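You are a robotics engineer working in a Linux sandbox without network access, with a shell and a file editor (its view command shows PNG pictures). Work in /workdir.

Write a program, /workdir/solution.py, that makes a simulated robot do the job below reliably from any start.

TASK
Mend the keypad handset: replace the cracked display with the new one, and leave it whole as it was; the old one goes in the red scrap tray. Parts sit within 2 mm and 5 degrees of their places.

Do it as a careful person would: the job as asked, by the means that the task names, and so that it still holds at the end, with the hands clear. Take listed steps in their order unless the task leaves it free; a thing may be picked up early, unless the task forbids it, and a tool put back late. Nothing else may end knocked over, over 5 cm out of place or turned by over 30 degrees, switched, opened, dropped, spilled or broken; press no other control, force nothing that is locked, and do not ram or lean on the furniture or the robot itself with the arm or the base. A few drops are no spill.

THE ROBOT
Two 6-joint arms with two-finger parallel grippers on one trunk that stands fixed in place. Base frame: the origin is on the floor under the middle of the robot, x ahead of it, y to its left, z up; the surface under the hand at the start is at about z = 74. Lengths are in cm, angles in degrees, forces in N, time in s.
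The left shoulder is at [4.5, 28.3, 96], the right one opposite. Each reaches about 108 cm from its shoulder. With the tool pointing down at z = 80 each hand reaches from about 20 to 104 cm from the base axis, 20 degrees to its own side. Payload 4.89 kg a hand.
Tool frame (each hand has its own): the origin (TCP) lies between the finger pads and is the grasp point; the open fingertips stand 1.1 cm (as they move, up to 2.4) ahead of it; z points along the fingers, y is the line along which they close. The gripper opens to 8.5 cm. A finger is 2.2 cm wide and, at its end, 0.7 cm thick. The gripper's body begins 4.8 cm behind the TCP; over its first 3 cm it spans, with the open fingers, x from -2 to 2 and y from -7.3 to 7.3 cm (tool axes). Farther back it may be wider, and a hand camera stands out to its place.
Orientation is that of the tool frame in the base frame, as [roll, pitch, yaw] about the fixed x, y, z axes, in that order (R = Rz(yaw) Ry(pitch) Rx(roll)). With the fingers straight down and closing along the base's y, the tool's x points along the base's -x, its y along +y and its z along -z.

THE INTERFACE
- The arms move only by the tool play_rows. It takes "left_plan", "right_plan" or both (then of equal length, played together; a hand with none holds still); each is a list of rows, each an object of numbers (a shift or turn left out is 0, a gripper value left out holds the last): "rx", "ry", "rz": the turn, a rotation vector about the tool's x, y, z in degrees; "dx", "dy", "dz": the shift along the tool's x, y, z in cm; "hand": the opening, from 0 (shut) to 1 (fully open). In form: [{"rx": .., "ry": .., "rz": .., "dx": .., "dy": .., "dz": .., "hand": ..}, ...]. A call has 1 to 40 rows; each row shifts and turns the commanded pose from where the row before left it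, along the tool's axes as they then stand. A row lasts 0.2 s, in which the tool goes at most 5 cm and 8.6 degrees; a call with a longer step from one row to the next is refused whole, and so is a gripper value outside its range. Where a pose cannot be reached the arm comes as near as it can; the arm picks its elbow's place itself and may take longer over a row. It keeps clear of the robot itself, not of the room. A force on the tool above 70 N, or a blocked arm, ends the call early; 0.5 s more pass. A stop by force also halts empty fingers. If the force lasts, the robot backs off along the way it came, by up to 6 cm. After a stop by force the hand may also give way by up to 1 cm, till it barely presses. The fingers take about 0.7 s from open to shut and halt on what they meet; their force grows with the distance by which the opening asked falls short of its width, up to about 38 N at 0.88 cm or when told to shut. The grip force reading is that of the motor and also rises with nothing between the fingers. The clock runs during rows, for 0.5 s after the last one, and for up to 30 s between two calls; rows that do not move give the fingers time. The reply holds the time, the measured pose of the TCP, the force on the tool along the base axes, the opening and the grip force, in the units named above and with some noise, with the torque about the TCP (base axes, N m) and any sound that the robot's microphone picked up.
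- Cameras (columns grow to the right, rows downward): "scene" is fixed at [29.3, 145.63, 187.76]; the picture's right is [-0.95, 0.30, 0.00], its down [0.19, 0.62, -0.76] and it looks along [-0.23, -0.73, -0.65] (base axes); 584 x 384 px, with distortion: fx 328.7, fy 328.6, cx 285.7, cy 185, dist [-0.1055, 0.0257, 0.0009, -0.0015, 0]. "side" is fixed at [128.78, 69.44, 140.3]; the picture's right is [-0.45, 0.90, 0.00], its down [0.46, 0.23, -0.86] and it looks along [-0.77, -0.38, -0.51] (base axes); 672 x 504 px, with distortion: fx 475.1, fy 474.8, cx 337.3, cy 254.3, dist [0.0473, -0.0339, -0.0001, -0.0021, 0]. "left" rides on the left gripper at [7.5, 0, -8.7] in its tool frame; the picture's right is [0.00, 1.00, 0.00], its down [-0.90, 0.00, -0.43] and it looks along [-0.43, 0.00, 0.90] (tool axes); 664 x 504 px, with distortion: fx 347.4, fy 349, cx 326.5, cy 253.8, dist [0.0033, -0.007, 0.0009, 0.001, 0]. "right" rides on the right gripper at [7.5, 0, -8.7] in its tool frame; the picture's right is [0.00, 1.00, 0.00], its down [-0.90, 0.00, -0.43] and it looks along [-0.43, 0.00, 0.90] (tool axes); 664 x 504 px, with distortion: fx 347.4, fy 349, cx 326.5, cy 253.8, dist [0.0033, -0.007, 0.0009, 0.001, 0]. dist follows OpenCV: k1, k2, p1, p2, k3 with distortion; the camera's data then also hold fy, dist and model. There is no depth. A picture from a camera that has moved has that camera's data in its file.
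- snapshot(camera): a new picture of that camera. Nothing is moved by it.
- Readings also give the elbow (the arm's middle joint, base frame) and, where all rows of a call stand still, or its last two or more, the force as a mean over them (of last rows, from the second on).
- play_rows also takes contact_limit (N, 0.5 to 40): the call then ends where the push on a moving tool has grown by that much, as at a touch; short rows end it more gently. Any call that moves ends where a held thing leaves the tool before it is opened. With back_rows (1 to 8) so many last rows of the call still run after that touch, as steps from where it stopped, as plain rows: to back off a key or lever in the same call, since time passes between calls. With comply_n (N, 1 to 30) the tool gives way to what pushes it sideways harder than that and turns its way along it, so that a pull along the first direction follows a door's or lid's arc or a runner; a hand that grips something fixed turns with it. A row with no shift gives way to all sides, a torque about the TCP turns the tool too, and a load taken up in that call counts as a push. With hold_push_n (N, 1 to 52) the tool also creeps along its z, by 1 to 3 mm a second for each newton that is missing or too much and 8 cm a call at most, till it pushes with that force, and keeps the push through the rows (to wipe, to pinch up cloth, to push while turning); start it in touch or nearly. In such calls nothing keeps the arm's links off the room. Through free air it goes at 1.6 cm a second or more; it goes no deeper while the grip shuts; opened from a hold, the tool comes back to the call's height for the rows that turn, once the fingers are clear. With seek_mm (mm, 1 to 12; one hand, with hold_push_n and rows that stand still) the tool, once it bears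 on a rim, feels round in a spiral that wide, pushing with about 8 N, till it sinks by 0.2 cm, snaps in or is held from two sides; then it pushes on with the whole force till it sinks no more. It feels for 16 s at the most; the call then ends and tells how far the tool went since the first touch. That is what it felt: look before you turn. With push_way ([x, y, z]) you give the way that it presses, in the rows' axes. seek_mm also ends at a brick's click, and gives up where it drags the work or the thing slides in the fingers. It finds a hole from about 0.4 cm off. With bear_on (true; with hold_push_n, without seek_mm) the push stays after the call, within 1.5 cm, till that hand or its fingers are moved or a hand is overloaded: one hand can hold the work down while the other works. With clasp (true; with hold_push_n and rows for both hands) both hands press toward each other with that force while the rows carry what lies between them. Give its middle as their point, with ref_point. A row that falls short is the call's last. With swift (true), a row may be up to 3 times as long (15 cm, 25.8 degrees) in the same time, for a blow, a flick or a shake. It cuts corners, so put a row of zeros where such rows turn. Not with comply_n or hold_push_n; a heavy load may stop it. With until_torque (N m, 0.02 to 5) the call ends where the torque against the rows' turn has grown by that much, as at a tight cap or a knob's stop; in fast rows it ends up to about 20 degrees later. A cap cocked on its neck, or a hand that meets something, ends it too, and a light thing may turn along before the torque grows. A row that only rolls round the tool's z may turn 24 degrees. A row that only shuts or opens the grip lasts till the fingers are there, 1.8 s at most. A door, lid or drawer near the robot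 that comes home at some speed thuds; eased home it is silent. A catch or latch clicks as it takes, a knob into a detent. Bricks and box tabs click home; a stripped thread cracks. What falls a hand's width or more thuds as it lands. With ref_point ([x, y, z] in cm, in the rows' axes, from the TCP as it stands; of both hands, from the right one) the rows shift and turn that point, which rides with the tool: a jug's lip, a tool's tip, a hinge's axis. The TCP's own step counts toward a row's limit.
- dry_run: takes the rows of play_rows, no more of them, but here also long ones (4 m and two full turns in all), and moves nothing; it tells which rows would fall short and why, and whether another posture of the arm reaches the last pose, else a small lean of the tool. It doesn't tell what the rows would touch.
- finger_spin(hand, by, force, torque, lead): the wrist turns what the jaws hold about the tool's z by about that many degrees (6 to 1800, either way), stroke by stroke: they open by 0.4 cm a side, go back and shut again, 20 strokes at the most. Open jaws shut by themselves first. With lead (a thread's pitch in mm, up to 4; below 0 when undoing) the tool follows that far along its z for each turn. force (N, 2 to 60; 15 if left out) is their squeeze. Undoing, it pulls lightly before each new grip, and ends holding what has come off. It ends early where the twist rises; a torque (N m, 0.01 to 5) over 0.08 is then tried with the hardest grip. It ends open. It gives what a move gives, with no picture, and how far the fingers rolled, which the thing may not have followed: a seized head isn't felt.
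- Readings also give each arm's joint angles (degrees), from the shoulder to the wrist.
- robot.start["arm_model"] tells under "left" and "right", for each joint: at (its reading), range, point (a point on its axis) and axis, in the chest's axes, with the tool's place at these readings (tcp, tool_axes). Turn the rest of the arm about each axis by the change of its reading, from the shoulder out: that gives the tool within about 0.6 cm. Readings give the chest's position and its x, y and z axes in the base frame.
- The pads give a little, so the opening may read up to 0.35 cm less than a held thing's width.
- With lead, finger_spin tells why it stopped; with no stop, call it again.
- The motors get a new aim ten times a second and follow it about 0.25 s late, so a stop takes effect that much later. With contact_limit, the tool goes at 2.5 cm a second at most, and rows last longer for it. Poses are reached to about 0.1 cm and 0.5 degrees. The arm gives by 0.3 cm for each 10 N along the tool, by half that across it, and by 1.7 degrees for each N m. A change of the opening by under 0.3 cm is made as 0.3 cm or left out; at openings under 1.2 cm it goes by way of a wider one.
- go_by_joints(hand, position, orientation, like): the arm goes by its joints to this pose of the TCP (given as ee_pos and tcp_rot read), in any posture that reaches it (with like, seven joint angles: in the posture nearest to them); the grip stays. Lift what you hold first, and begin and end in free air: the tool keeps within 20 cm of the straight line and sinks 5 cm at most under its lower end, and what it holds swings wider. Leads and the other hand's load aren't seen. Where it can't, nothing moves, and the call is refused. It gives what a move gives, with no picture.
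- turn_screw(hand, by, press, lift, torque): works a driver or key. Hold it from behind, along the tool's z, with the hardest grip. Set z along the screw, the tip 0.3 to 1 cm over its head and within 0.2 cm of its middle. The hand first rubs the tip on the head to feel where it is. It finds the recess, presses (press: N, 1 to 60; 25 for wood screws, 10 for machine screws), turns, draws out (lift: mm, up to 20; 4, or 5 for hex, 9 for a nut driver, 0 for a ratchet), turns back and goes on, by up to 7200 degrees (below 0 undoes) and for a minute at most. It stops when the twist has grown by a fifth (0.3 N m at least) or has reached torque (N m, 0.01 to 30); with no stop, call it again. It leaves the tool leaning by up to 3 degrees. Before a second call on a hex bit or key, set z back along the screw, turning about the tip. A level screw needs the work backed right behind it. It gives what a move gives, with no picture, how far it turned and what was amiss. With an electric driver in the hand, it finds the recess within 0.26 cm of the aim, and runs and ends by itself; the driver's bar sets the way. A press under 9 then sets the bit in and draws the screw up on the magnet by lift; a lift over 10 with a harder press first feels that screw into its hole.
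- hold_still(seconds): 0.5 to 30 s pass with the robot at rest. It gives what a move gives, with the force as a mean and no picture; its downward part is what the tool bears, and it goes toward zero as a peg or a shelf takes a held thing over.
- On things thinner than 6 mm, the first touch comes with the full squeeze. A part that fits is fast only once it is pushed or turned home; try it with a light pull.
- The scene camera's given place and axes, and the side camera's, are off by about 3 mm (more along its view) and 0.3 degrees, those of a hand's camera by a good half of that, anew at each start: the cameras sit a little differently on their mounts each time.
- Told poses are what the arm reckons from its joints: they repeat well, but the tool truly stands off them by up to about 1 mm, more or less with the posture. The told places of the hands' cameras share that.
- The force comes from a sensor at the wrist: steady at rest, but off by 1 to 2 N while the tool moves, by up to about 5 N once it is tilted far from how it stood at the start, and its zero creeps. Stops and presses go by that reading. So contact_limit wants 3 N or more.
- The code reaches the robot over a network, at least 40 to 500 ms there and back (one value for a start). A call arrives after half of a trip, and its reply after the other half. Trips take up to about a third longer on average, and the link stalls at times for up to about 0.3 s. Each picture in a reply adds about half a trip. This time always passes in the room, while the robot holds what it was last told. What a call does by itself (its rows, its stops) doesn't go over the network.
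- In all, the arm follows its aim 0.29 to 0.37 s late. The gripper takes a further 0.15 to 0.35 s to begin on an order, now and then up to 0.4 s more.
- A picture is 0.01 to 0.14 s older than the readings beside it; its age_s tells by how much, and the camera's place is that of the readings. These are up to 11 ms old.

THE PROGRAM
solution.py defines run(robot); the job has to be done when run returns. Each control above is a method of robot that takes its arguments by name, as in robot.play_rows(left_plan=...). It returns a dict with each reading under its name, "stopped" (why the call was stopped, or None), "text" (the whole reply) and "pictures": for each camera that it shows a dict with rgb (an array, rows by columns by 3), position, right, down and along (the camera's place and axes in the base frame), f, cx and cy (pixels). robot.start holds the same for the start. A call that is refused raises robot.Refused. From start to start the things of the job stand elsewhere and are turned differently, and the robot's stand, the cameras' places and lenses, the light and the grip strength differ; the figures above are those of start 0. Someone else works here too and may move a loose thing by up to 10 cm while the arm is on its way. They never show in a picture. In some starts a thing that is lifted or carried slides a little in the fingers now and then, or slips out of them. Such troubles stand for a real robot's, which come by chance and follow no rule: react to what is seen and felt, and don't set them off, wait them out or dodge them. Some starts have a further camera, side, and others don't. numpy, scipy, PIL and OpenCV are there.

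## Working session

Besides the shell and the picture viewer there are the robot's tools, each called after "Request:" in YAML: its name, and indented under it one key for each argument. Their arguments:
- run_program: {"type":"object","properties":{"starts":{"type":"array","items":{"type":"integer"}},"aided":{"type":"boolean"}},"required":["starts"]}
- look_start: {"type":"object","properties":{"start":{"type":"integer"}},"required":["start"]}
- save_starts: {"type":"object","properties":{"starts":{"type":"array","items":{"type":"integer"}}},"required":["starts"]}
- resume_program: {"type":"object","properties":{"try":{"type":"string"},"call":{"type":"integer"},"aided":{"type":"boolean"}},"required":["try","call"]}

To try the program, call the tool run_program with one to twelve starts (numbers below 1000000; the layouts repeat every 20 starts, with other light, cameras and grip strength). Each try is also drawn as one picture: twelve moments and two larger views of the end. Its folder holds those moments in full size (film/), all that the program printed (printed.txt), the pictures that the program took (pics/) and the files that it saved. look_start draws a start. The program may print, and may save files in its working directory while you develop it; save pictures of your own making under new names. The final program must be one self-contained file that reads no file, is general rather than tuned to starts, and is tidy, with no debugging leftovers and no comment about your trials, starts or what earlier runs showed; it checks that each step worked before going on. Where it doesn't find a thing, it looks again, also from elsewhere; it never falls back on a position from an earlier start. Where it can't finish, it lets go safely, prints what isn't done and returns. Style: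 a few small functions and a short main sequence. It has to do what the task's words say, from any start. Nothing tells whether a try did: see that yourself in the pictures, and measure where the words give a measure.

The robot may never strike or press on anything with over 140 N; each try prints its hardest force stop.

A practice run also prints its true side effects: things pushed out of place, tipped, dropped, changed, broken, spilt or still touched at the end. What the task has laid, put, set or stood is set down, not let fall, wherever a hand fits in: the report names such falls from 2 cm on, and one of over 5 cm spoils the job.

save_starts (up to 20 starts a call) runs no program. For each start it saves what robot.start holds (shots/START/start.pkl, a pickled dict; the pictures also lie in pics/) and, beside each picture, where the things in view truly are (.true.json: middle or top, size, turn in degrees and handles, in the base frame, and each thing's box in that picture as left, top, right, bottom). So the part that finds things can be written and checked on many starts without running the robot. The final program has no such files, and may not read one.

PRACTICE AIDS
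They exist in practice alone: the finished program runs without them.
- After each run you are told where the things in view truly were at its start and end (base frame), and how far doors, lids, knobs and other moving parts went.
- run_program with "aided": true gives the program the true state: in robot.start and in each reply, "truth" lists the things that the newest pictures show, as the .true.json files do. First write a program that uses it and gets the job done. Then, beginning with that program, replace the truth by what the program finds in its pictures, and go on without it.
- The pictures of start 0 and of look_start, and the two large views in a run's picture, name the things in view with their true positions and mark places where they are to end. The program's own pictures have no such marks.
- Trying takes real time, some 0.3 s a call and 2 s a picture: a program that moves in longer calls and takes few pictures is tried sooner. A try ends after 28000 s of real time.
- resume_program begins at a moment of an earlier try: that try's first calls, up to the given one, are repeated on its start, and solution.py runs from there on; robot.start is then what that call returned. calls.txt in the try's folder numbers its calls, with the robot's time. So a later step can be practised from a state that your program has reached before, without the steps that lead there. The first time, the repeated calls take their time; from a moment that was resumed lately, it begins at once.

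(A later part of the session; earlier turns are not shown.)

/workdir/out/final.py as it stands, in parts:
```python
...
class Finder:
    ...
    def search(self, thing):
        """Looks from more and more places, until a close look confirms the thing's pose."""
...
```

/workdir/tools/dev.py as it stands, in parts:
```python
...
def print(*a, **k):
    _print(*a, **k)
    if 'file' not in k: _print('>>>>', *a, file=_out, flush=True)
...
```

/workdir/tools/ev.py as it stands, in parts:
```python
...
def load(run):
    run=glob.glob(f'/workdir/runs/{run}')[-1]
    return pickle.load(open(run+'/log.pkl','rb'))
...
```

View /workdir/out/a.png

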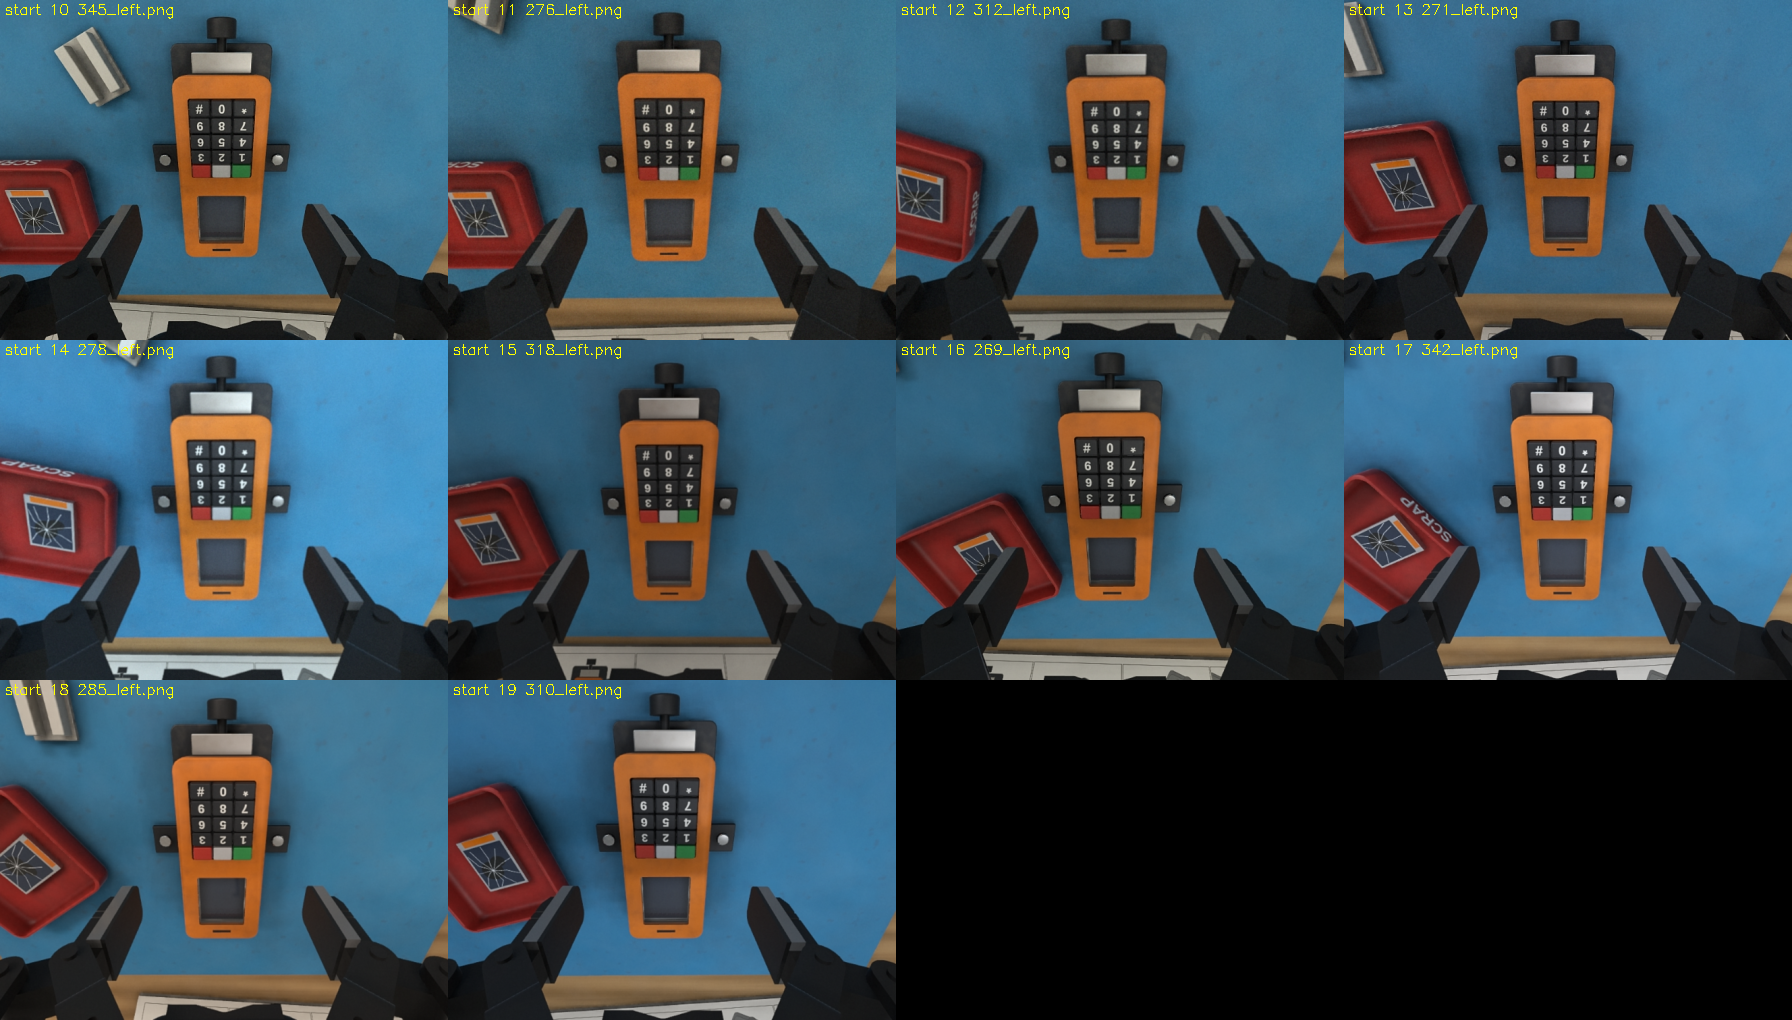

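Request:
run_program:
  starts: [5318,7719,12407,23014,31910,40211,52812,66113,71515,80916,94217,103403]
  aided: false

```text
start 5318: the program ran to its end; ended at 334 s after 258 calls; force stops 0; side effects: none; picture: runs/031_start5318/film.png
truly, at the start (base frame, cm): new display middle [59.5, 2.7, 75.8], turned -136.0 degrees; inner frame middle [74.4, 4.1, 78.1], turned -135.0 degrees; key mat middle [72.4, 6.1, 78.7], turned -135.0 degrees; phone body middle [74.5, 4.0, 77.4], turned -135.0 degrees; front cover middle [74.5, 4.0, 78.2], turned -135.0 degrees; cracked display middle [76.6, 1.9, 77.9], turned -135.0 degrees; keypad scrap top [64.1, -9.6, 74.6], turned -101.0 degrees; red scrap tray middle [64.1, -9.6, 75.3], turned -101.0 degrees; black charger middle [92.5, 36.3, 75.0], turned -40.0 degrees; display rest middle [59.5, 2.7, 74.9], turned -136.0 degrees; leaflet middle [104.0, -11.4, 87.3], turned -140.0 degrees
truly, at the end (base frame, cm): new display middle [76.6, 1.9, 77.9], turned -135.0 degrees; inner frame middle [74.4, 4.0, 78.1], turned -135.0 degrees; key mat middle [72.4, 6.1, 78.7], turned -135.0 degrees; phone body middle [74.5, 4.0, 77.4], turned -135.0 degrees; front cover middle [74.5, 4.0, 78.2], turned -135.0 degrees; cracked display middle [64.1, -9.7, 74.8], turned 79.0 degrees; keypad scrap top [64.1, -9.6, 74.6], turned -101.0 degrees; display rest middle [59.5, 2.7, 74.9], turned -136.0 degrees; red scrap tray middle [64.1, -9.6, 75.3], turned -101.0 degrees; leaflet middle [104.0, -11.4, 87.3], turned -140.0 degrees; boxed phone middle [103.1, 25.6, 74.8], turned -47.0 degrees; black charger middle [92.5, 36.3, 75.0], turned -40.0 degrees
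truly, parts that move: brown mailer right inner wall turns from 90 (shut) to 0 (open) degrees: 0 at the start, 0 to 0 on the way, 0 at the end; brown mailer right wall top turns from 90 (shut) to 0 (open) degrees: 0 at the start, 0 to 0 on the way, 0 at the end; brown mailer right outer wall turns from 90 (shut) to 0 (open) degrees: -0 at the start, -0 to -0 on the way, -0 at the end; brown mailer right front ear turns from 90 (shut) to 0 (open) degrees: -0 at the start, -0 to -0 on the way, -0 at the end; brown mailer right back ear turns from 90 (shut) to 0 (open) degrees: 0 at the start, 0 to 0 on the way, 0 at the end
cracked display: stopped in row 15 (left hand): the held thing left the tool; the commanded pose is now the measured one
The handset is mended.

start 7719: the program ran to its end; ended at 307 s after 248 calls; force stops 0; side effects: none; picture: runs/031_start7719/film.png
truly, at the start (base frame, cm): new display middle [51.1, 14.7, 75.8], turned -130.0 degrees; inner frame middle [63.8, 7.6, 78.1], turned -135.0 degrees; key mat middle [61.8, 9.6, 78.7], turned -135.0 degrees; phone body middle [63.9, 7.6, 77.4], turned -135.0 degrees; front cover middle [63.9, 7.6, 78.2], turned -135.0 degrees; cracked display middle [66.0, 5.4, 77.9], turned -135.0 degrees; keypad scrap top [54.9, -4.1, 74.6], turned -29.0 degrees; red scrap tray middle [54.9, -4.1, 75.3], turned -29.0 degrees; display rest middle [51.1, 14.7, 74.9], turned -130.0 degrees; leaflet middle [88.4, -12.2, 87.3], turned -129.0 degrees; black charger middle [81.9, 39.9, 75.0], turned -40.0 degrees
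truly, at the end (base frame, cm): new display middle [66.0, 5.4, 77.9], turned -135.0 degrees; inner frame middle [63.8, 7.6, 78.1], turned -135.0 degrees; key mat middle [61.9, 9.6, 78.7], turned -135.0 degrees; phone body middle [63.9, 7.6, 77.4], turned -135.0 degrees; front cover middle [63.9, 7.6, 78.2], turned -135.0 degrees; cracked display middle [55.0, -4.0, 74.8], turned -119.0 degrees; keypad scrap top [54.9, -4.1, 74.6], turned -29.0 degrees; display rest middle [51.1, 14.7, 74.9], turned -130.0 degrees; red scrap tray middle [54.9, -4.1, 75.3], turned -29.0 degrees; leaflet middle [88.4, -12.2, 87.3], turned -129.0 degrees; boxed phone middle [92.5, 29.1, 74.8], turned -47.0 degrees; black charger middle [81.9, 39.9, 75.0], turned -40.0 degrees
truly, parts that move: brown mailer right inner wall turns from 90 (shut) to 0 (open) degrees: 0 at the start, 0 to 0 on the way, 0 at the end; brown mailer right wall top turns from 90 (shut) to 0 (open) degrees: 0 at the start, 0 to 0 on the way, 0 at the end; brown mailer right outer wall turns from 90 (shut) to 0 (open) degrees: -0 at the start, -0 to -0 on the way, -0 at the end; brown mailer right front ear turns from 90 (shut) to 0 (open) degrees: -0 at the start, -0 to -0 on the way, -0 at the end; brown mailer right back ear turns from 90 (shut) to 0 (open) degrees: 0 at the start, 0 to 0 on the way, 0 at the end
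front cover: it isn't where it was
The handset is mended.

start 12407: the program ran to its end; ended at 396 s after 243 calls; force stops 0; side effects: none; picture: runs/031_start12407/film.png
truly, at the start (base frame, cm): new display middle [33.6, -8.2, 75.8], turned -67.0 degrees; inner frame middle [44.7, 10.5, 78.1], turned -90.0 degrees; key mat middle [41.9, 10.5, 78.7], turned -90.0 degrees; phone body middle [44.8, 10.5, 77.4], turned -90.0 degrees; front cover middle [44.8, 10.5, 78.2], turned -90.0 degrees; cracked display middle [47.8, 10.5, 77.9], turned -90.0 degrees; keypad scrap top [52.1, 0.6, 74.6], turned -18.0 degrees; red scrap tray middle [52.1, 0.6, 75.3], turned -18.0 degrees; leaflet middle [75.1, 7.8, 87.3], turned -96.0 degrees; boxed phone middle [49.8, 46.0, 74.8], turned -2.0 degrees; display rest middle [33.6, -8.2, 74.9], turned -67.0 degrees; brown mailer right lid wing middle [53.4, 65.9, 74.1], turned to 0.0 degrees (shut 90.0, open 0.0); black charger middle [34.7, 46.1, 75.0], turned 5.0 degrees; brown mailer right back ear middle [44.8, 65.1, 74.1], turned to 0.0 degrees (shut 90.0, open 0.0); brown mailer right inner wall middle [36.3, 56.8, 74.1], turned to 0.0 degrees (shut 90.0, open 0.0)
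truly, at the end (base frame, cm): new display middle [47.8, 10.5, 77.9], turned -90.0 degrees; inner frame middle [44.8, 10.5, 78.1], turned -90.0 degrees; key mat middle [41.9, 10.4, 78.7], turned -90.0 degrees; phone body middle [44.8, 10.5, 77.4], turned -90.0 degrees; front cover middle [44.8, 10.5, 78.2], turned -90.0 degrees; cracked display middle [51.8, 0.7, 74.8], turned -108.0 degrees; keypad scrap top [52.1, 0.6, 74.6], turned -18.0 degrees; red scrap tray middle [52.1, 0.6, 75.3], turned -18.0 degrees; display rest middle [33.6, -8.2, 74.9], turned -67.0 degrees; leaflet middle [75.1, 7.8, 87.3], turned -96.0 degrees; boxed phone middle [49.8, 46.0, 74.8], turned -2.0 degrees; black charger middle [34.7, 46.1, 75.0], turned 5.0 degrees
truly, parts that move: brown mailer right lid wing turns from 90 (shut) to 0 (open) degrees: 0 at the start, 0 to 0 on the way, 0 at the end; brown mailer right back ear turns from 90 (shut) to 0 (open) degrees: 0 at the start, 0 to 0 on the way, 0 at the end; brown mailer right inner wall turns from 90 (shut) to 0 (open) degrees: 0 at the start, 0 to 0 on the way, 0 at the end; brown mailer right outer wall turns from 90 (shut) to 0 (open) degrees: -0 at the start, -0 to -0 on the way, -0 at the end; brown mailer right front ear turns from 90 (shut) to 0 (open) degrees: -0 at the start, -0 to -0 on the way, -0 at the end
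The handset is mended.

start 23014: the program ran to its end; ended at 348 s after 238 calls; force stops 0; side effects: none; picture: runs/031_start23014/film.png
truly, at the start (base frame, cm): new display middle [58.5, 12.1, 75.8], turned -169.0 degrees; inner frame middle [70.9, 7.6, 78.1], turned -135.0 degrees; key mat middle [68.9, 9.6, 78.7], turned -135.0 degrees; phone body middle [70.9, 7.6, 77.4], turned -135.0 degrees; front cover middle [70.9, 7.6, 78.2], turned -135.0 degrees; cracked display middle [73.0, 5.4, 77.9], turned -135.0 degrees; keypad scrap top [62.1, -4.1, 74.6], turned -148.0 degrees; red scrap tray middle [62.1, -4.1, 75.3], turned -148.0 degrees; display rest middle [58.5, 12.1, 74.9], turned -169.0 degrees; black charger middle [88.9, 39.9, 75.0], turned -40.0 degrees; leaflet middle [94.3, -10.7, 87.3], turned -136.0 degrees; brown mailer right inner wall middle [97.6, 46.3, 74.1], turned to 0.0 degrees (shut 90.0, open 0.0); boxed phone middle [99.6, 29.1, 74.8], turned -47.0 degrees
truly, at the end (base frame, cm): new display middle [73.0, 5.5, 77.9], turned -135.0 degrees; inner frame middle [70.9, 7.6, 78.1], turned -135.0 degrees; key mat middle [68.9, 9.6, 78.7], turned -135.0 degrees; phone body middle [70.9, 7.6, 77.4], turned -135.0 degrees; front cover middle [70.9, 7.6, 78.2], turned -135.0 degrees; cracked display middle [62.3, -3.9, 74.8], turned -148.0 degrees; keypad scrap top [62.1, -4.1, 74.6], turned -148.0 degrees; display rest middle [58.5, 12.1, 74.9], turned -169.0 degrees; red scrap tray middle [62.1, -4.1, 75.3], turned -148.0 degrees; leaflet middle [94.3, -10.7, 87.3], turned -136.0 degrees; boxed phone middle [99.6, 29.1, 74.8], turned -47.0 degrees; black charger middle [88.9, 39.9, 75.0], turned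 -40.0 degrees
truly, parts that move: brown mailer right inner wall turns from 90 (shut) to 0 (open) degrees: 0 at the start, 0 to 0 on the way, 0 at the end; brown mailer right wall top turns from 90 (shut) to 0 (open) degrees: 0 at the start, 0 to 0 on the way, 0 at the end; brown mailer right outer wall turns from 90 (shut) to 0 (open) degrees: -0 at the start, -0 to -0 on the way, -0 at the end; brown mailer right front ear turns from 90 (shut) to 0 (open) degrees: -0 at the start, -0 to -0 on the way, -0 at the end; brown mailer right back ear turns from 90 (shut) to 0 (open) degrees: 0 at the start, 0 to 0 on the way, 0 at the end
The handset is mended.

start 31910: the program ran to its end; ended at 366 s after 241 calls; force stops 0; side effects: none; picture: runs/031_start31910/film.png
truly, at the start (base frame, cm): new display middle [49.2, 2.5, 75.8], turned -110.0 degrees; inner frame middle [60.3, 4.1, 78.1], turned -135.0 degrees; key mat middle [58.3, 6.1, 78.7], turned -135.0 degrees; phone body middle [60.3, 4.0, 77.4], turned -135.0 degrees; front cover middle [60.3, 4.0, 78.2], turned -135.0 degrees; cracked display middle [62.4, 1.9, 77.9], turned -135.0 degrees; keypad scrap top [51.8, -11.5, 74.6], turned -135.0 degrees; leaflet middle [81.6, -15.4, 87.3], turned -140.0 degrees; red scrap tray middle [51.8, -11.5, 75.3], turned -135.0 degrees; black charger middle [78.3, 36.3, 75.0], turned -40.0 degrees; boxed phone middle [89.0, 25.6, 74.8], turned -47.0 degrees; display rest middle [49.2, 2.5, 74.9], turned -110.0 degrees; brown mailer right inner wall middle [87.0, 42.8, 74.1], turned to 0.0 degrees (shut 90.0, open 0.0); brown mailer right wall top middle [89.5, 45.3, 74.1], turned to 0.0 degrees (shut 90.0, open 0.0); brown mailer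 right outer wall middle [92.0, 47.8, 74.1], turned to -0.0 degrees (shut 90.0, open 0.0); brown mailer right front ear middle [86.9, 54.7, 74.1], turned to -0.0 degrees (shut 90.0, open 0.0)
truly, at the end (base frame, cm): new display middle [62.4, 1.9, 77.9], turned -135.0 degrees; inner frame middle [60.3, 4.1, 78.1], turned -135.0 degrees; key mat middle [58.3, 6.1, 78.7], turned -135.0 degrees; phone body middle [60.3, 4.0, 77.4], turned -135.0 degrees; front cover middle [60.3, 4.0, 78.2], turned -135.0 degrees; cracked display middle [52.2, -11.2, 74.8], turned -135.0 degrees; keypad scrap top [51.8, -11.5, 74.6], turned -135.0 degrees; display rest middle [49.2, 2.5, 74.9], turned -110.0 degrees; red scrap tray middle [51.8, -11.5, 75.3], turned -135.0 degrees; leaflet middle [81.6, -15.4, 87.3], turned -140.0 degrees; boxed phone middle [89.0, 25.6, 74.8], turned -47.0 degrees; black charger middle [78.3, 36.3, 75.0], turned -40.0 degrees
truly, parts that move: brown mailer right inner wall turns from 90 (shut) to 0 (open) degrees: 0 at the start, 0 to 0 on the way, 0 at the end; brown mailer right wall top turns from 90 (shut) to 0 (open) degrees: 0 at the start, 0 to 0 on the way, 0 at the end; brown mailer right outer wall turns from 90 (shut) to 0 (open) degrees: -0 at the start, -0 to -0 on the way, -0 at the end; brown mailer right front ear turns from 90 (shut) to 0 (open) degrees: -0 at the start, -0 to -0 on the way, -0 at the end; brown mailer right back ear turns from 90 (shut) to 0 (open) degrees: 0 at the start, 0 to 0 on the way, 0 at the end
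The handset is mended.

start 40211: the program ran to its end; ended at 376 s after 246 calls; force stops 0; side effects: none; picture: runs/031_start40211/film.png
truly, at the start (base frame, cm): new display middle [47.8, 7.7, 75.8], turned -163.0 degrees; inner frame middle [63.8, 7.6, 78.1], turned -135.0 degrees; key mat middle [61.8, 9.6, 78.7], turned -135.0 degrees; phone body middle [63.9, 7.6, 77.4], turned -135.0 degrees; front cover middle [63.9, 7.6, 78.2], turned -135.0 degrees; cracked display middle [66.0, 5.4, 77.9], turned -135.0 degrees; keypad scrap top [55.4, -8.0, 74.6], turned -135.0 degrees; red scrap tray middle [55.4, -8.0, 75.3], turned -135.0 degrees; display rest middle [47.8, 7.7, 74.9], turned -163.0 degrees; black charger middle [81.9, 39.9, 75.0], turned -40.0 degrees; leaflet middle [88.9, -11.6, 87.3], turned -133.0 degrees
truly, at the end (base frame, cm): new display middle [65.9, 5.4, 77.9], turned -135.0 degrees; inner frame middle [63.8, 7.6, 78.1], turned -135.0 degrees; key mat middle [61.8, 9.6, 78.7], turned -135.0 degrees; phone body middle [63.9, 7.6, 77.4], turned -135.0 degrees; front cover middle [63.9, 7.6, 78.2], turned -135.0 degrees; cracked display middle [55.5, -7.9, 74.8], turned -135.0 degrees; keypad scrap top [55.4, -8.0, 74.6], turned -135.0 degrees; display rest middle [47.8, 7.7, 74.9], turned -163.0 degrees; red scrap tray middle [55.4, -8.0, 75.3], turned -135.0 degrees; leaflet middle [88.9, -11.6, 87.3], turned -133.0 degrees; boxed phone middle [92.5, 29.1, 74.8], turned -47.0 degrees; black charger middle [81.9, 39.9, 75.0], turned -40.0 degrees
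truly, parts that move: brown mailer right inner wall turns from 90 (shut) to 0 (open) degrees: 0 at the start, 0 to 0 on the way, 0 at the end; brown mailer right wall top turns from 90 (shut) to 0 (open) degrees: 0 at the start, 0 to 0 on the way, 0 at the end; brown mailer right outer wall turns from 90 (shut) to 0 (open) degrees: -0 at the start, -0 to -0 on the way, -0 at the end; brown mailer right front ear turns from 90 (shut) to 0 (open) degrees: -0 at the start, -0 to -0 on the way, -0 at the end; brown mailer right back ear turns from 90 (shut) to 0 (open) degrees: 0 at the start, 0 to 0 on the way, 0 at the end
key mat: stopped in row 21 (left hand): the held thing left the tool; the commanded pose is now the measured one
inner frame: it isn't where it was
The handset is mended.

start 52812: the program ran to its end; ended at 327 s after 256 calls; force stops 0; side effects: none; picture: runs/031_start52812/film.png
truly, at the start (base frame, cm): new display middle [37.9, 0.3, 75.8], turned -106.0 degrees; inner frame middle [60.3, 4.1, 78.1], turned -135.0 degrees; key mat middle [58.3, 6.1, 78.7], turned -135.0 degrees; phone body middle [60.3, 4.0, 77.4], turned -135.0 degrees; front cover middle [60.3, 4.0, 78.2], turned -135.0 degrees; cracked display middle [62.4, 1.9, 77.9], turned -135.0 degrees; keypad scrap top [50.1, -10.4, 74.6], turned 116.0 degrees; red scrap tray middle [50.1, -10.4, 75.3], turned 116.0 degrees; leaflet middle [83.7, -14.0, 87.3], turned -134.0 degrees; display rest middle [37.9, 0.3, 74.9], turned -106.0 degrees; black charger middle [78.3, 36.3, 75.0], turned -40.0 degrees
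truly, at the end (base frame, cm): new display middle [62.5, 1.9, 77.9], turned -135.0 degrees; inner frame middle [60.3, 4.0, 78.1], turned -135.0 degrees; key mat middle [58.3, 6.1, 78.7], turned -135.0 degrees; phone body middle [60.3, 4.0, 77.4], turned -135.0 degrees; front cover middle [60.3, 4.0, 78.2], turned -135.0 degrees; cracked display middle [50.3, -10.6, 74.8], turned -154.0 degrees; keypad scrap top [50.1, -10.4, 74.6], turned 116.0 degrees; red scrap tray middle [50.1, -10.4, 75.3], turned 116.0 degrees; display rest middle [37.9, 0.3, 74.9], turned -106.0 degrees; leaflet middle [83.7, -14.0, 87.3], turned -134.0 degrees; boxed phone middle [89.0, 25.6, 74.8], turned -47.0 degrees; black charger middle [78.3, 36.3, 75.0], turned -40.0 degrees
truly, parts that move: brown mailer right inner wall turns from 90 (shut) to 0 (open) degrees: 0 at the start, 0 to 0 on the way, 0 at the end; brown mailer right wall top turns from 90 (shut) to 0 (open) degrees: 0 at the start, 0 to 0 on the way, 0 at the end; brown mailer right outer wall turns from 90 (shut) to 0 (open) degrees: -0 at the start, -0 to -0 on the way, -0 at the end; brown mailer right front ear turns from 90 (shut) to 0 (open) degrees: -0 at the start, -0 to -0 on the way, -0 at the end; brown mailer right back ear turns from 90 (shut) to 0 (open) degrees: 0 at the start, 0 to 0 on the way, 0 at the end
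key mat: stopped in row 16 (left hand): the held thing left the tool; the commanded pose is now the measured one
The handset is mended.

start 66113: the program ran to its end; ended at 310 s after 244 calls; force stops 0; side effects: none; picture: runs/031_start66113/film.png
truly, at the start (base frame, cm): new display middle [43.6, -0.2, 75.8], turned -131.0 degrees; inner frame middle [60.3, 4.1, 78.1], turned -135.0 degrees; key mat middle [58.3, 6.1, 78.7], turned -135.0 degrees; phone body middle [60.3, 4.0, 77.4], turned -135.0 degrees; front cover middle [60.3, 4.0, 78.2], turned -135.0 degrees; cracked display middle [62.4, 1.9, 77.9], turned -135.0 degrees; keypad scrap top [51.7, -7.6, 74.6], turned -128.0 degrees; leaflet middle [90.7, -11.9, 87.3], turned -136.0 degrees; black charger middle [78.3, 36.3, 75.0], turned -40.0 degrees; red scrap tray middle [51.7, -7.6, 75.3], turned -128.0 degrees; boxed phone middle [89.0, 25.6, 74.8], turned -47.0 degrees; brown mailer right inner wall middle [87.0, 42.8, 74.1], turned to 0.0 degrees (shut 90.0, open 0.0)
truly, at the end (base frame, cm): new display middle [62.4, 1.9, 77.9], turned -135.0 degrees; inner frame middle [60.3, 4.0, 78.1], turned -135.0 degrees; key mat middle [58.3, 6.0, 78.7], turned -135.0 degrees; phone body middle [60.3, 4.0, 77.4], turned -135.0 degrees; front cover middle [60.3, 4.0, 78.2], turned -135.0 degrees; cracked display middle [51.7, -7.3, 74.8], turned -128.0 degrees; keypad scrap top [51.7, -7.6, 74.6], turned -128.0 degrees; red scrap tray middle [51.7, -7.6, 75.3], turned -128.0 degrees; display rest middle [43.6, -0.2, 74.9], turned -131.0 degrees; leaflet middle [90.7, -11.9, 87.3], turned -136.0 degrees; boxed phone middle [89.0, 25.6, 74.8], turned -47.0 degrees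; black charger middle [78.3, 36.3, 75.0], turned -40.0 degrees
truly, parts that move: brown mailer right inner wall turns from 90 (shut) to 0 (open) degrees: 0 at the start, 0 to 0 on the way, 0 at the end; brown mailer right wall top turns from 90 (shut) to 0 (open) degrees: 0 at the start, 0 to 0 on the way, 0 at the end; brown mailer right outer wall turns from 90 (shut) to 0 (open) degrees: -0 at the start, -0 to -0 on the way, -0 at the end; brown mailer right front ear turns from 90 (shut) to 0 (open) degrees: -0 at the start, -0 to -0 on the way, -0 at the end; brown mailer right back ear turns from 90 (shut) to 0 (open) degrees: 0 at the start, 0 to 0 on the way, 0 at the end
The handset is mended.

start 71515: the program ran to its end; ended at 386 s after 245 calls; force stops 0; side effects: none; picture: runs/031_start71515/film.png
truly, at the start (base frame, cm): new display middle [44.4, 2.4, 75.8], turned -152.0 degrees; inner frame middle [63.8, 7.6, 78.1], turned -135.0 degrees; key mat middle [61.8, 9.6, 78.7], turned -135.0 degrees; phone body middle [63.9, 7.6, 77.4], turned -135.0 degrees; front cover middle [63.9, 7.6, 78.2], turned -135.0 degrees; cracked display middle [66.0, 5.4, 77.9], turned -135.0 degrees; keypad scrap top [54.8, -6.3, 74.6], turned -126.0 degrees; red scrap tray middle [54.8, -6.3, 75.3], turned -126.0 degrees; leaflet middle [88.0, -7.8, 87.3], turned -135.0 degrees; display rest middle [44.4, 2.4, 74.9], turned -152.0 degrees; black charger middle [81.9, 39.9, 75.0], turned -40.0 degrees
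truly, at the end (base frame, cm): new display middle [66.0, 5.5, 77.9], turned -135.0 degrees; inner frame middle [63.8, 7.6, 78.1], turned -135.0 degrees; key mat middle [61.8, 9.5, 78.7], turned -135.0 degrees; phone body middle [63.9, 7.6, 77.4], turned -135.0 degrees; front cover middle [63.9, 7.6, 78.2], turned -135.0 degrees; cracked display middle [55.0, -6.1, 74.8], turned -125.0 degrees; keypad scrap top [54.8, -6.3, 74.6], turned -126.0 degrees; red scrap tray middle [54.8, -6.3, 75.3], turned -126.0 degrees; display rest middle [44.4, 2.4, 74.9], turned -152.0 degrees; leaflet middle [88.0, -7.8, 87.3], turned -135.0 degrees; boxed phone middle [92.5, 29.1, 74.8], turned -47.0 degrees; black charger middle [81.9, 39.9, 75.0], turned -40.0 degrees
truly, parts that move: brown mailer right inner wall turns from 90 (shut) to 0 (open) degrees: 0 at the start, 0 to 0 on the way, 0 at the end; brown mailer right wall top turns from 90 (shut) to 0 (open) degrees: 0 at the start, 0 to 0 on the way, 0 at the end; brown mailer right outer wall turns from 90 (shut) to 0 (open) degrees: -0 at the start, -0 to -0 on the way, -0 at the end; brown mailer right front ear turns from 90 (shut) to 0 (open) degrees: -0 at the start, -0 to -0 on the way, -0 at the end; brown mailer right back ear turns from 90 (shut) to 0 (open) degrees: 0 at the start, 0 to 0 on the way, 0 at the end
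The handset is mended.

start 80916: the program ran to its end; ended at 365 s after 275 calls; force stops 0; side effects: none; picture: runs/031_start80916/film.png
truly, at the start (base frame, cm): new display middle [41.3, 0.9, 75.8], turned -131.0 degrees; inner frame middle [60.3, 4.1, 78.1], turned -135.0 degrees; key mat middle [58.3, 6.1, 78.7], turned -135.0 degrees; phone body middle [60.3, 4.0, 77.4], turned -135.0 degrees; front cover middle [60.3, 4.0, 78.2], turned -135.0 degrees; cracked display middle [62.4, 1.9, 77.9], turned -135.0 degrees; keypad scrap top [56.3, -8.1, 74.6], turned 66.0 degrees; leaflet middle [81.4, -16.4, 87.3], turned -138.0 degrees; red scrap tray middle [56.3, -8.1, 75.3], turned 66.0 degrees; black charger middle [78.3, 36.3, 75.0], turned -40.0 degrees; display rest middle [41.3, 0.9, 74.9], turned -131.0 degrees; boxed phone middle [89.0, 25.6, 74.8], turned -47.0 degrees
truly, at the end (base frame, cm): new display middle [62.4, 1.8, 77.9], turned -135.0 degrees; inner frame middle [60.3, 4.1, 78.1], turned -135.0 degrees; key mat middle [58.2, 6.1, 78.7], turned -135.0 degrees; phone body middle [60.3, 4.0, 77.4], turned -135.0 degrees; front cover middle [60.3, 4.0, 78.2], turned -135.0 degrees; cracked display middle [56.0, -7.9, 74.8], turned -113.0 degrees; keypad scrap top [56.3, -8.1, 74.6], turned 66.0 degrees; red scrap tray middle [56.3, -8.1, 75.3], turned 66.0 degrees; display rest middle [41.3, 0.9, 74.9], turned -131.0 degrees; leaflet middle [81.4, -16.4, 87.3], turned -138.0 degrees; boxed phone middle [89.0, 25.6, 74.8], turned -47.0 degrees; black charger middle [78.3, 36.3, 75.0], turned -40.0 degrees
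truly, parts that move: brown mailer right inner wall turns from 90 (shut) to 0 (open) degrees: 0 at the start, 0 to 0 on the way, 0 at the end; brown mailer right wall top turns from 90 (shut) to 0 (open) degrees: 0 at the start, 0 to 0 on the way, 0 at the end; brown mailer right outer wall turns from 90 (shut) to 0 (open) degrees: -0 at the start, -0 to -0 on the way, -0 at the end; brown mailer right front ear turns from 90 (shut) to 0 (open) degrees: -0 at the start, -0 to -0 on the way, -0 at the end; brown mailer right back ear turns from 90 (shut) to 0 (open) degrees: 0 at the start, 0 to 0 on the way, 0 at the end
key mat: stopped in row 21 (left hand): the held thing left the tool; the commanded pose is now the measured one
The handset is mended.

start 94217: the program ran to its end; ended at 296 s after 241 calls; force stops 0; side effects: none; picture: runs/031_start94217/film.png
truly, at the start (base frame, cm): new display middle [47.8, 1.5, 75.8], turned -142.0 degrees; inner frame middle [67.4, 4.1, 78.1], turned -135.0 degrees; key mat middle [65.3, 6.1, 78.7], turned -135.0 degrees; phone body middle [67.4, 4.0, 77.4], turned -135.0 degrees; front cover middle [67.4, 4.0, 78.2], turned -135.0 degrees; cracked display middle [69.5, 1.9, 77.9], turned -135.0 degrees; keypad scrap top [59.8, -9.6, 74.6], turned 171.0 degrees; leaflet middle [92.8, -13.7, 87.3], turned -130.0 degrees; red scrap tray middle [59.8, -9.6, 75.3], turned 171.0 degrees; black charger middle [85.4, 36.3, 75.0], turned -40.0 degrees; display rest middle [47.8, 1.5, 74.9], turned -142.0 degrees
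truly, at the end (base frame, cm): new display middle [69.5, 1.9, 77.9], turned -135.0 degrees; inner frame middle [67.4, 4.0, 78.1], turned -135.0 degrees; key mat middle [65.4, 6.1, 78.7], turned -135.0 degrees; phone body middle [67.4, 4.0, 77.4], turned -135.0 degrees; front cover middle [67.4, 4.0, 78.2], turned -135.0 degrees; cracked display middle [60.0, -9.6, 74.8], turned 171.0 degrees; keypad scrap top [59.8, -9.6, 74.6], turned 171.0 degrees; red scrap tray middle [59.8, -9.6, 75.3], turned 171.0 degrees; display rest middle [47.8, 1.5, 74.9], turned -142.0 degrees; leaflet middle [92.8, -13.7, 87.3], turned -130.0 degrees; boxed phone middle [96.0, 25.6, 74.8], turned -47.0 degrees
truly, parts that move: brown mailer right inner wall turns from 90 (shut) to 0 (open) degrees: 0 at the start, 0 to 0 on the way, 0 at the end; brown mailer right outer wall turns from 90 (shut) to 0 (open) degrees: -0 at the start, -0 to -0 on the way, -0 at the end; brown mailer right front ear turns from 90 (shut) to 0 (open) degrees: -0 at the start, -0 to -0 on the way, -0 at the end; brown mailer right lid wing turns from 90 (shut) to 0 (open) degrees: 0 at the start, 0 to 0 on the way, 0 at the end
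The handset is mended.

start 103403: the program ran to its end; ended at 308 s after 240 calls; force stops 0; side effects: none; picture: runs/031_start103403/film.png
truly, at the start (base frame, cm): new display middle [50.4, 5.9, 75.8], turned -169.0 degrees; inner frame middle [63.8, 0.5, 78.1], turned -135.0 degrees; key mat middle [61.8, 2.5, 78.7], turned -135.0 degrees; phone body middle [63.9, 0.5, 77.4], turned -135.0 degrees; front cover middle [63.9, 0.5, 78.2], turned -135.0 degrees; cracked display middle [66.0, -1.6, 77.9], turned -135.0 degrees; keypad scrap top [52.0, -13.5, 74.6], turned -50.0 degrees; red scrap tray middle [52.0, -13.5, 75.3], turned -50.0 degrees; black charger middle [81.9, 32.8, 75.0], turned -40.0 degrees; display rest middle [50.4, 5.9, 74.9], turned -169.0 degrees; boxed phone middle [92.5, 22.0, 74.8], turned -47.0 degrees; leaflet middle [88.4, -18.3, 87.3], turned -134.0 degrees; brown mailer right inner wall middle [90.5, 39.3, 74.1], turned to 0.0 degrees (shut 90.0, open 0.0)
truly, at the end (base frame, cm): new display middle [66.0, -1.6, 77.9], turned -135.0 degrees; inner frame middle [63.8, 0.5, 78.1], turned -135.0 degrees; key mat middle [61.9, 2.5, 78.7], turned -135.0 degrees; phone body middle [63.9, 0.5, 77.4], turned -135.0 degrees; front cover middle [63.9, 0.5, 78.2], turned -135.0 degrees; cracked display middle [51.7, -13.6, 74.8], turned -140.0 degrees; keypad scrap top [52.0, -13.5, 74.6], turned -50.0 degrees; display rest middle [50.4, 5.9, 74.9], turned -169.0 degrees; red scrap tray middle [52.0, -13.5, 75.3], turned -50.0 degrees; leaflet middle [88.4, -18.3, 87.3], turned -134.0 degrees; boxed phone middle [92.5, 22.0, 74.8], turned -47.0 degrees; black charger middle [81.9, 32.8, 75.0], turned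 -40.0 degrees
truly, parts that move: brown mailer right inner wall turns from 90 (shut) to 0 (open) degrees: 0 at the start, 0 to 0 on the way, 0 at the end; brown mailer right wall top turns from 90 (shut) to 0 (open) degrees: 0 at the start, 0 to 0 on the way, 0 at the end; brown mailer right outer wall turns from 90 (shut) to 0 (open) degrees: -0 at the start, -0 to -0 on the way, -0 at the end; brown mailer right front ear turns from 90 (shut) to 0 (open) degrees: -0 at the start, -0 to -0 on the way, -0 at the end; brown mailer right back ear turns from 90 (shut) to 0 (open) degrees: 0 at the start, 0 to 0 on the way, 0 at the end
The handset is mended.
```

Request:
save_starts:
  starts: [1000,1001,1002,1003,1004,1005,1006,1007,1008,1009,1010,1011,1012,1013,1014,1015,1016,1017,1018,1019]

```text
shots/1000: start.pkl, pics/000_scene.true.json, pics/000_right.true.json, pics/000_left.true.json, pics/000_side.true.json
shots/1001: start.pkl, pics/000_scene.true.json, pics/000_right.true.json, pics/000_left.true.json, pics/000_side.true.json
shots/1002: start.pkl, pics/000_scene.true.json, pics/000_right.true.json, pics/000_left.true.json, pics/000_side.true.json
shots/1003: start.pkl, pics/000_scene.true.json, pics/000_right.true.json, pics/000_left.true.json, pics/000_side.true.json
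shots/1004: start.pkl, pics/000_scene.true.json, pics/000_right.true.json, pics/000_left.true.json, pics/000_side.true.json
shots/1005: start.pkl, pics/000_scene.true.json, pics/000_right.true.json, pics/000_left.true.json, pics/000_side.true.json
shots/1006: start.pkl, pics/000_scene.true.json, pics/000_right.true.json, pics/000_left.true.json, pics/000_side.true.json
shots/1007: start.pkl, pics/000_scene.true.json, pics/000_right.true.json, pics/000_left.true.json, pics/000_side.true.json
shots/1008: start.pkl, pics/000_scene.true.json, pics/000_right.true.json, pics/000_left.true.json, pics/000_side.true.json
shots/1009: start.pkl, pics/000_scene.true.json, pics/000_right.true.json, pics/000_left.true.json, pics/000_side.true.json
shots/1010: start.pkl, pics/000_scene.true.json, pics/000_right.true.json, pics/000_left.true.json, pics/000_side.true.json
shots/1011: start.pkl, pics/000_scene.true.json, pics/000_right.true.json, pics/000_left.true.json, pics/000_side.true.json
shots/1012: start.pkl, pics/000_scene.true.json, pics/000_right.true.json, pics/000_left.true.json, pics/000_side.true.json
shots/1013: start.pkl, pics/000_scene.true.json, pics/000_right.true.json, pics/000_left.true.json, pics/000_side.true.json
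shots/1014: start.pkl, pics/000_scene.true.json, pics/000_right.true.json, pics/000_left.true.json, pics/000_side.true.json
shots/1015: start.pkl, pics/000_scene.true.json, pics/000_right.true.json, pics/000_left.true.json, pics/000_side.true.json
start 1016: the simulator could not run this start; take another
shots/1017: start.pkl, pics/000_scene.true.json, pics/000_right.true.json, pics/000_left.true.json, pics/000_side.true.json
shots/1018: start.pkl, pics/000_scene.true.json, pics/000_right.true.json, pics/000_left.true.json, pics/000_side.true.json
shots/1019: start.pkl, pics/000_scene.true.json, pics/000_right.true.json, pics/000_left.true.json, pics/000_side.true.json
```

Request:
save_starts:
  starts: [2000,2001,2002,2003,2004,2005,2006,2007,2008,2009,2010,2011,2012,2013,2014,2015,2016,2017,2018,2019]

```text
shots/2000: start.pkl, pics/000_scene.true.json, pics/000_right.true.json, pics/000_left.true.json, pics/000_side.true.json
shots/2001: start.pkl, pics/000_scene.true.json, pics/000_right.true.json, pics/000_left.true.json, pics/000_side.true.json
shots/2002: start.pkl, pics/000_scene.true.json, pics/000_right.true.json, pics/000_left.true.json, pics/000_side.true.json
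shots/2003: start.pkl, pics/000_scene.true.json, pics/000_right.true.json, pics/000_left.true.json, pics/000_side.true.json
shots/2004: start.pkl, pics/000_scene.true.json, pics/000_right.true.json, pics/000_left.true.json, pics/000_side.true.json
shots/2005: start.pkl, pics/000_scene.true.json, pics/000_right.true.json, pics/000_left.true.json, pics/000_side.true.json
shots/2006: start.pkl, pics/000_scene.true.json, pics/000_right.true.json, pics/000_left.true.json, pics/000_side.true.json
shots/2007: start.pkl, pics/000_scene.true.json, pics/000_right.true.json, pics/000_left.true.json, pics/000_side.true.json
shots/2008: start.pkl, pics/000_scene.true.json, pics/000_right.true.json, pics/000_left.true.json, pics/000_side.true.json
shots/2009: start.pkl, pics/000_scene.true.json, pics/000_right.true.json, pics/000_left.true.json, pics/000_side.true.json
shots/2010: start.pkl, pics/000_scene.true.json, pics/000_right.true.json, pics/000_left.true.json, pics/000_side.true.json
shots/2011: start.pkl, pics/000_scene.true.json, pics/000_right.true.json, pics/000_left.true.json, pics/000_side.true.json
shots/2012: start.pkl, pics/000_scene.true.json, pics/000_right.true.json, pics/000_left.true.json, pics/000_side.true.json
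shots/2013: start.pkl, pics/000_scene.true.json, pics/000_right.true.json, pics/000_left.true.json, pics/000_side.true.json
shots/2014: start.pkl, pics/000_scene.true.json, pics/000_right.true.json, pics/000_left.true.json, pics/000_side.true.json
shots/2015: start.pkl, pics/000_scene.true.json, pics/000_right.true.json, pics/000_left.true.json, pics/000_side.true.json
shots/2016: start.pkl, pics/000_scene.true.json, pics/000_right.true.json, pics/000_left.true.json, pics/000_side.true.json
shots/2017: start.pkl, pics/000_scene.true.json, pics/000_right.true.json, pics/000_left.true.json, pics/000_side.true.json
shots/2018: start.pkl, pics/000_scene.true.json, pics/000_right.true.json, pics/000_left.true.json, pics/000_side.true.json
shots/2019: start.pkl, pics/000_scene.true.json, pics/000_right.true.json, pics/000_left.true.json, pics/000_side.true.json
```

Request:
save_starts:
  starts: [3000,3001,3002,3003,3004,3005,3006,3007,3008,3009,3010,3011,3012,3013,3014,3015,3016,3017,3018,3019]

```text
shots/3000: start.pkl, pics/000_scene.true.json, pics/000_right.true.json, pics/000_left.true.json, pics/000_side.true.json
shots/3001: start.pkl, pics/000_scene.true.json, pics/000_right.true.json, pics/000_left.true.json, pics/000_side.true.json
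shots/3002: start.pkl, pics/000_scene.true.json, pics/000_right.true.json, pics/000_left.true.json, pics/000_side.true.json
shots/3003: start.pkl, pics/000_scene.true.json, pics/000_right.true.json, pics/000_left.true.json, pics/000_side.true.json
shots/3004: start.pkl, pics/000_scene.true.json, pics/000_right.true.json, pics/000_left.true.json, pics/000_side.true.json
shots/3005: start.pkl, pics/000_scene.true.json, pics/000_right.true.json, pics/000_left.true.json, pics/000_side.true.json
shots/3006: start.pkl, pics/000_scene.true.json, pics/000_right.true.json, pics/000_left.true.json, pics/000_side.true.json
shots/3007: start.pkl, pics/000_scene.true.json, pics/000_right.true.json, pics/000_left.true.json, pics/000_side.true.json
shots/3008: start.pkl, pics/000_scene.true.json, pics/000_right.true.json, pics/000_left.true.json, pics/000_side.true.json
shots/3009: start.pkl, pics/000_scene.true.json, pics/000_right.true.json, pics/000_left.true.json, pics/000_side.true.json
shots/3010: start.pkl, pics/000_scene.true.json, pics/000_right.true.json, pics/000_left.true.json, pics/000_side.true.json
shots/3011: start.pkl, pics/000_scene.true.json, pics/000_right.true.json, pics/000_left.true.json, pics/000_side.true.json
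shots/3012: start.pkl, pics/000_scene.true.json, pics/000_right.true.json, pics/000_left.true.json, pics/000_side.true.json
shots/3013: start.pkl, pics/000_scene.true.json, pics/000_right.true.json, pics/000_left.true.json, pics/000_side.true.json
shots/3014: start.pkl, pics/000_scene.true.json, pics/000_right.true.json, pics/000_left.true.json, pics/000_side.true.json
shots/3015: start.pkl, pics/000_scene.true.json, pics/000_right.true.json, pics/000_left.true.json, pics/000_side.true.json
shots/3016: start.pkl, pics/000_scene.true.json, pics/000_right.true.json, pics/000_left.true.json, pics/000_side.true.json
shots/3017: start.pkl, pics/000_scene.true.json, pics/000_right.true.json, pics/000_left.true.json, pics/000_side.true.json
shots/3018: start.pkl, pics/000_scene.true.json, pics/000_right.true.json, pics/000_left.true.json, pics/000_side.true.json
shots/3019: start.pkl, pics/000_scene.true.json, pics/000_right.true.json, pics/000_left.true.json, pics/000_side.true.json
```

Request:
save_starts:
  starts: [4000,4001,4002,4003,4004,4005,4006,4007,4008,4009,4010,4011,4012,4013,4014,4015,4016,4017,4018,4019]

```text
shots/4000: start.pkl, pics/000_scene.true.json, pics/000_right.true.json, pics/000_left.true.json, pics/000_side.true.json
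shots/4001: start.pkl, pics/000_scene.true.json, pics/000_right.true.json, pics/000_left.true.json, pics/000_side.true.json
shots/4002: start.pkl, pics/000_scene.true.json, pics/000_right.true.json, pics/000_left.true.json, pics/000_side.true.json
shots/4003: start.pkl, pics/000_scene.true.json, pics/000_right.true.json, pics/000_left.true.json, pics/000_side.true.json
shots/4004: start.pkl, pics/000_scene.true.json, pics/000_right.true.json, pics/000_left.true.json, pics/000_side.true.json
shots/4005: start.pkl, pics/000_scene.true.json, pics/000_right.true.json, pics/000_left.true.json, pics/000_side.true.json
shots/4006: start.pkl, pics/000_scene.true.json, pics/000_right.true.json, pics/000_left.true.json, pics/000_side.true.json
shots/4007: start.pkl, pics/000_scene.true.json, pics/000_right.true.json, pics/000_left.true.json, pics/000_side.true.json
shots/4008: start.pkl, pics/000_scene.true.json, pics/000_right.true.json, pics/000_left.true.json, pics/000_side.true.json
shots/4009: start.pkl, pics/000_scene.true.json, pics/000_right.true.json, pics/000_left.true.json, pics/000_side.true.json
shots/4010: start.pkl, pics/000_scene.true.json, pics/000_right.true.json, pics/000_left.true.json, pics/000_side.true.json
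shots/4011: start.pkl, pics/000_scene.true.json, pics/000_right.true.json, pics/000_left.true.json, pics/000_side.true.json
shots/4012: start.pkl, pics/000_scene.true.json, pics/000_right.true.json, pics/000_left.true.json, pics/000_side.true.json
shots/4013: start.pkl, pics/000_scene.true.json, pics/000_right.true.json, pics/000_left.true.json, pics/000_side.true.json
shots/4014: start.pkl, pics/000_scene.true.json, pics/000_right.true.json, pics/000_left.true.json, pics/000_side.true.json
shots/4015: start.pkl, pics/000_scene.true.json, pics/000_right.true.json, pics/000_left.true.json, pics/000_side.true.json
shots/4016: start.pkl, pics/000_scene.true.json, pics/000_right.true.json, pics/000_left.true.json, pics/000_side.true.json
shots/4017: start.pkl, pics/000_scene.true.json, pics/000_right.true.json, pics/000_left.true.json, pics/000_side.true.json
shots/4018: start.pkl, pics/000_scene.true.json, pics/000_right.true.json, pics/000_left.true.json, pics/000_side.true.json
shots/4019: start.pkl, pics/000_scene.true.json, pics/000_right.true.json, pics/000_left.true.json, pics/000_side.true.json
```

```bash
cd /workdir && cat > tools/light.py <<'EOF'
import glob,cv2,numpy as np,re,json,sys
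np.set_printoptions(precision=2,suppress=True,linewidth=170)
rows={}
for f in glob.glob('/workdir/shots/*/pics/000_left.png')+glob.glob('/workdir/runs/03*/pics/000_left.png')+glob.glob('/workdir/runs/02[0156]*/pics/000_left.png')+glob.glob('/workdir/runs/017*/pics/000_left.png'):
    s=int(re.search(r'(?:shots/|start)(\d+)/',f)[1]); ran='runs' in f
    im=cv2.imread(f)[...,::-1].astype(np.float32)
    m=(im[...,2]>1.4*im[...,0])&(im[...,1]>1.15*im[...,0])&(im[...,2]>40)
    m=cv2.erode(m.astype(np.uint8),np.ones((9,9)))>0
    if m.sum()<500: print('no mat',s); continue
    c=np.median(im[m],0); g=im.mean(-1)
    noise=np.median(np.abs(g-cv2.GaussianBlur(g,(0,0),1.5))[m])*1.48/c.mean()*100
    g1=np.hypot(cv2.Sobel(g,-1,1,0),cv2.Sobel(g,-1,0,1)); gb=cv2.GaussianBlur(g,(0,0),1.5); g2=np.hypot(cv2.Sobel(gb,-1,1,0),cv2.Sobel(gb,-1,0,1))
    top=g2>np.percentile(g2,99.5); sharp=np.median(g1[top]/g2[top])
    j=json.load(open(f[:-3]+'json')); fl=j.get('f',j.get('fx'))
    rows[s]=(ran or rows.get(s,(False,))[0],[c.mean(),c[0]/c[1],c[2]/c[1],noise,sharp,fl])
names='bright r/g b/g noise sharp f'.split()
for k,n in enumerate(names):
    o=sorted(rows,key=lambda s:rows[s][1][k]); ran=[rows[s][1][k] for s in o if rows[s][0]]
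    print(n,'ran %.2f..%.2f'%(min(ran),max(ran)),'| low',[(s,round(float(rows[s][1][k]),2)) for s in o[:3]],'| high',[(s,round(float(rows[s][1][k]),2)) for s in o[-3:]])
print(len(rows),sum(r[0] for r in rows.values()))
EOF
python tools/light.py
```

```text
bright ran 88.00..159.33 | low [(1007, 85.33), (7, 86.67), (3, 88.0)] | high [(3009, 150.33), (1012, 159.0), (94217, 159.33)]
r/g ran 0.46..0.55 | low [(3003, 0.45), (2, 0.45), (1002, 0.46)] | high [(4006, 0.55), (105, 0.55), (3019, 0.56)]
b/g ran 1.17..1.35 | low [(40, 1.17), (80, 1.18), (31910, 1.19)] | high [(3003, 1.38), (2009, 1.39), (2, 1.39)]
noise ran 0.49..2.09 | low [(1012, 0.48), (18, 0.49), (19, 0.52)] | high [(40211, 1.82), (108, 1.83), (109, 2.09)]
sharp ran 1.48..2.12 | low [(2004, 1.44), (100, 1.48), (3000, 1.51)] | high [(3007, 2.12), (2005, 2.13), (1002, 2.14)]
f ran 347.40..347.40 | low [(3, 347.4), (3019, 347.4), (2019, 347.4)] | high [(108, 347.4), (102, 347.4), (101, 347.4)]
147 52
```

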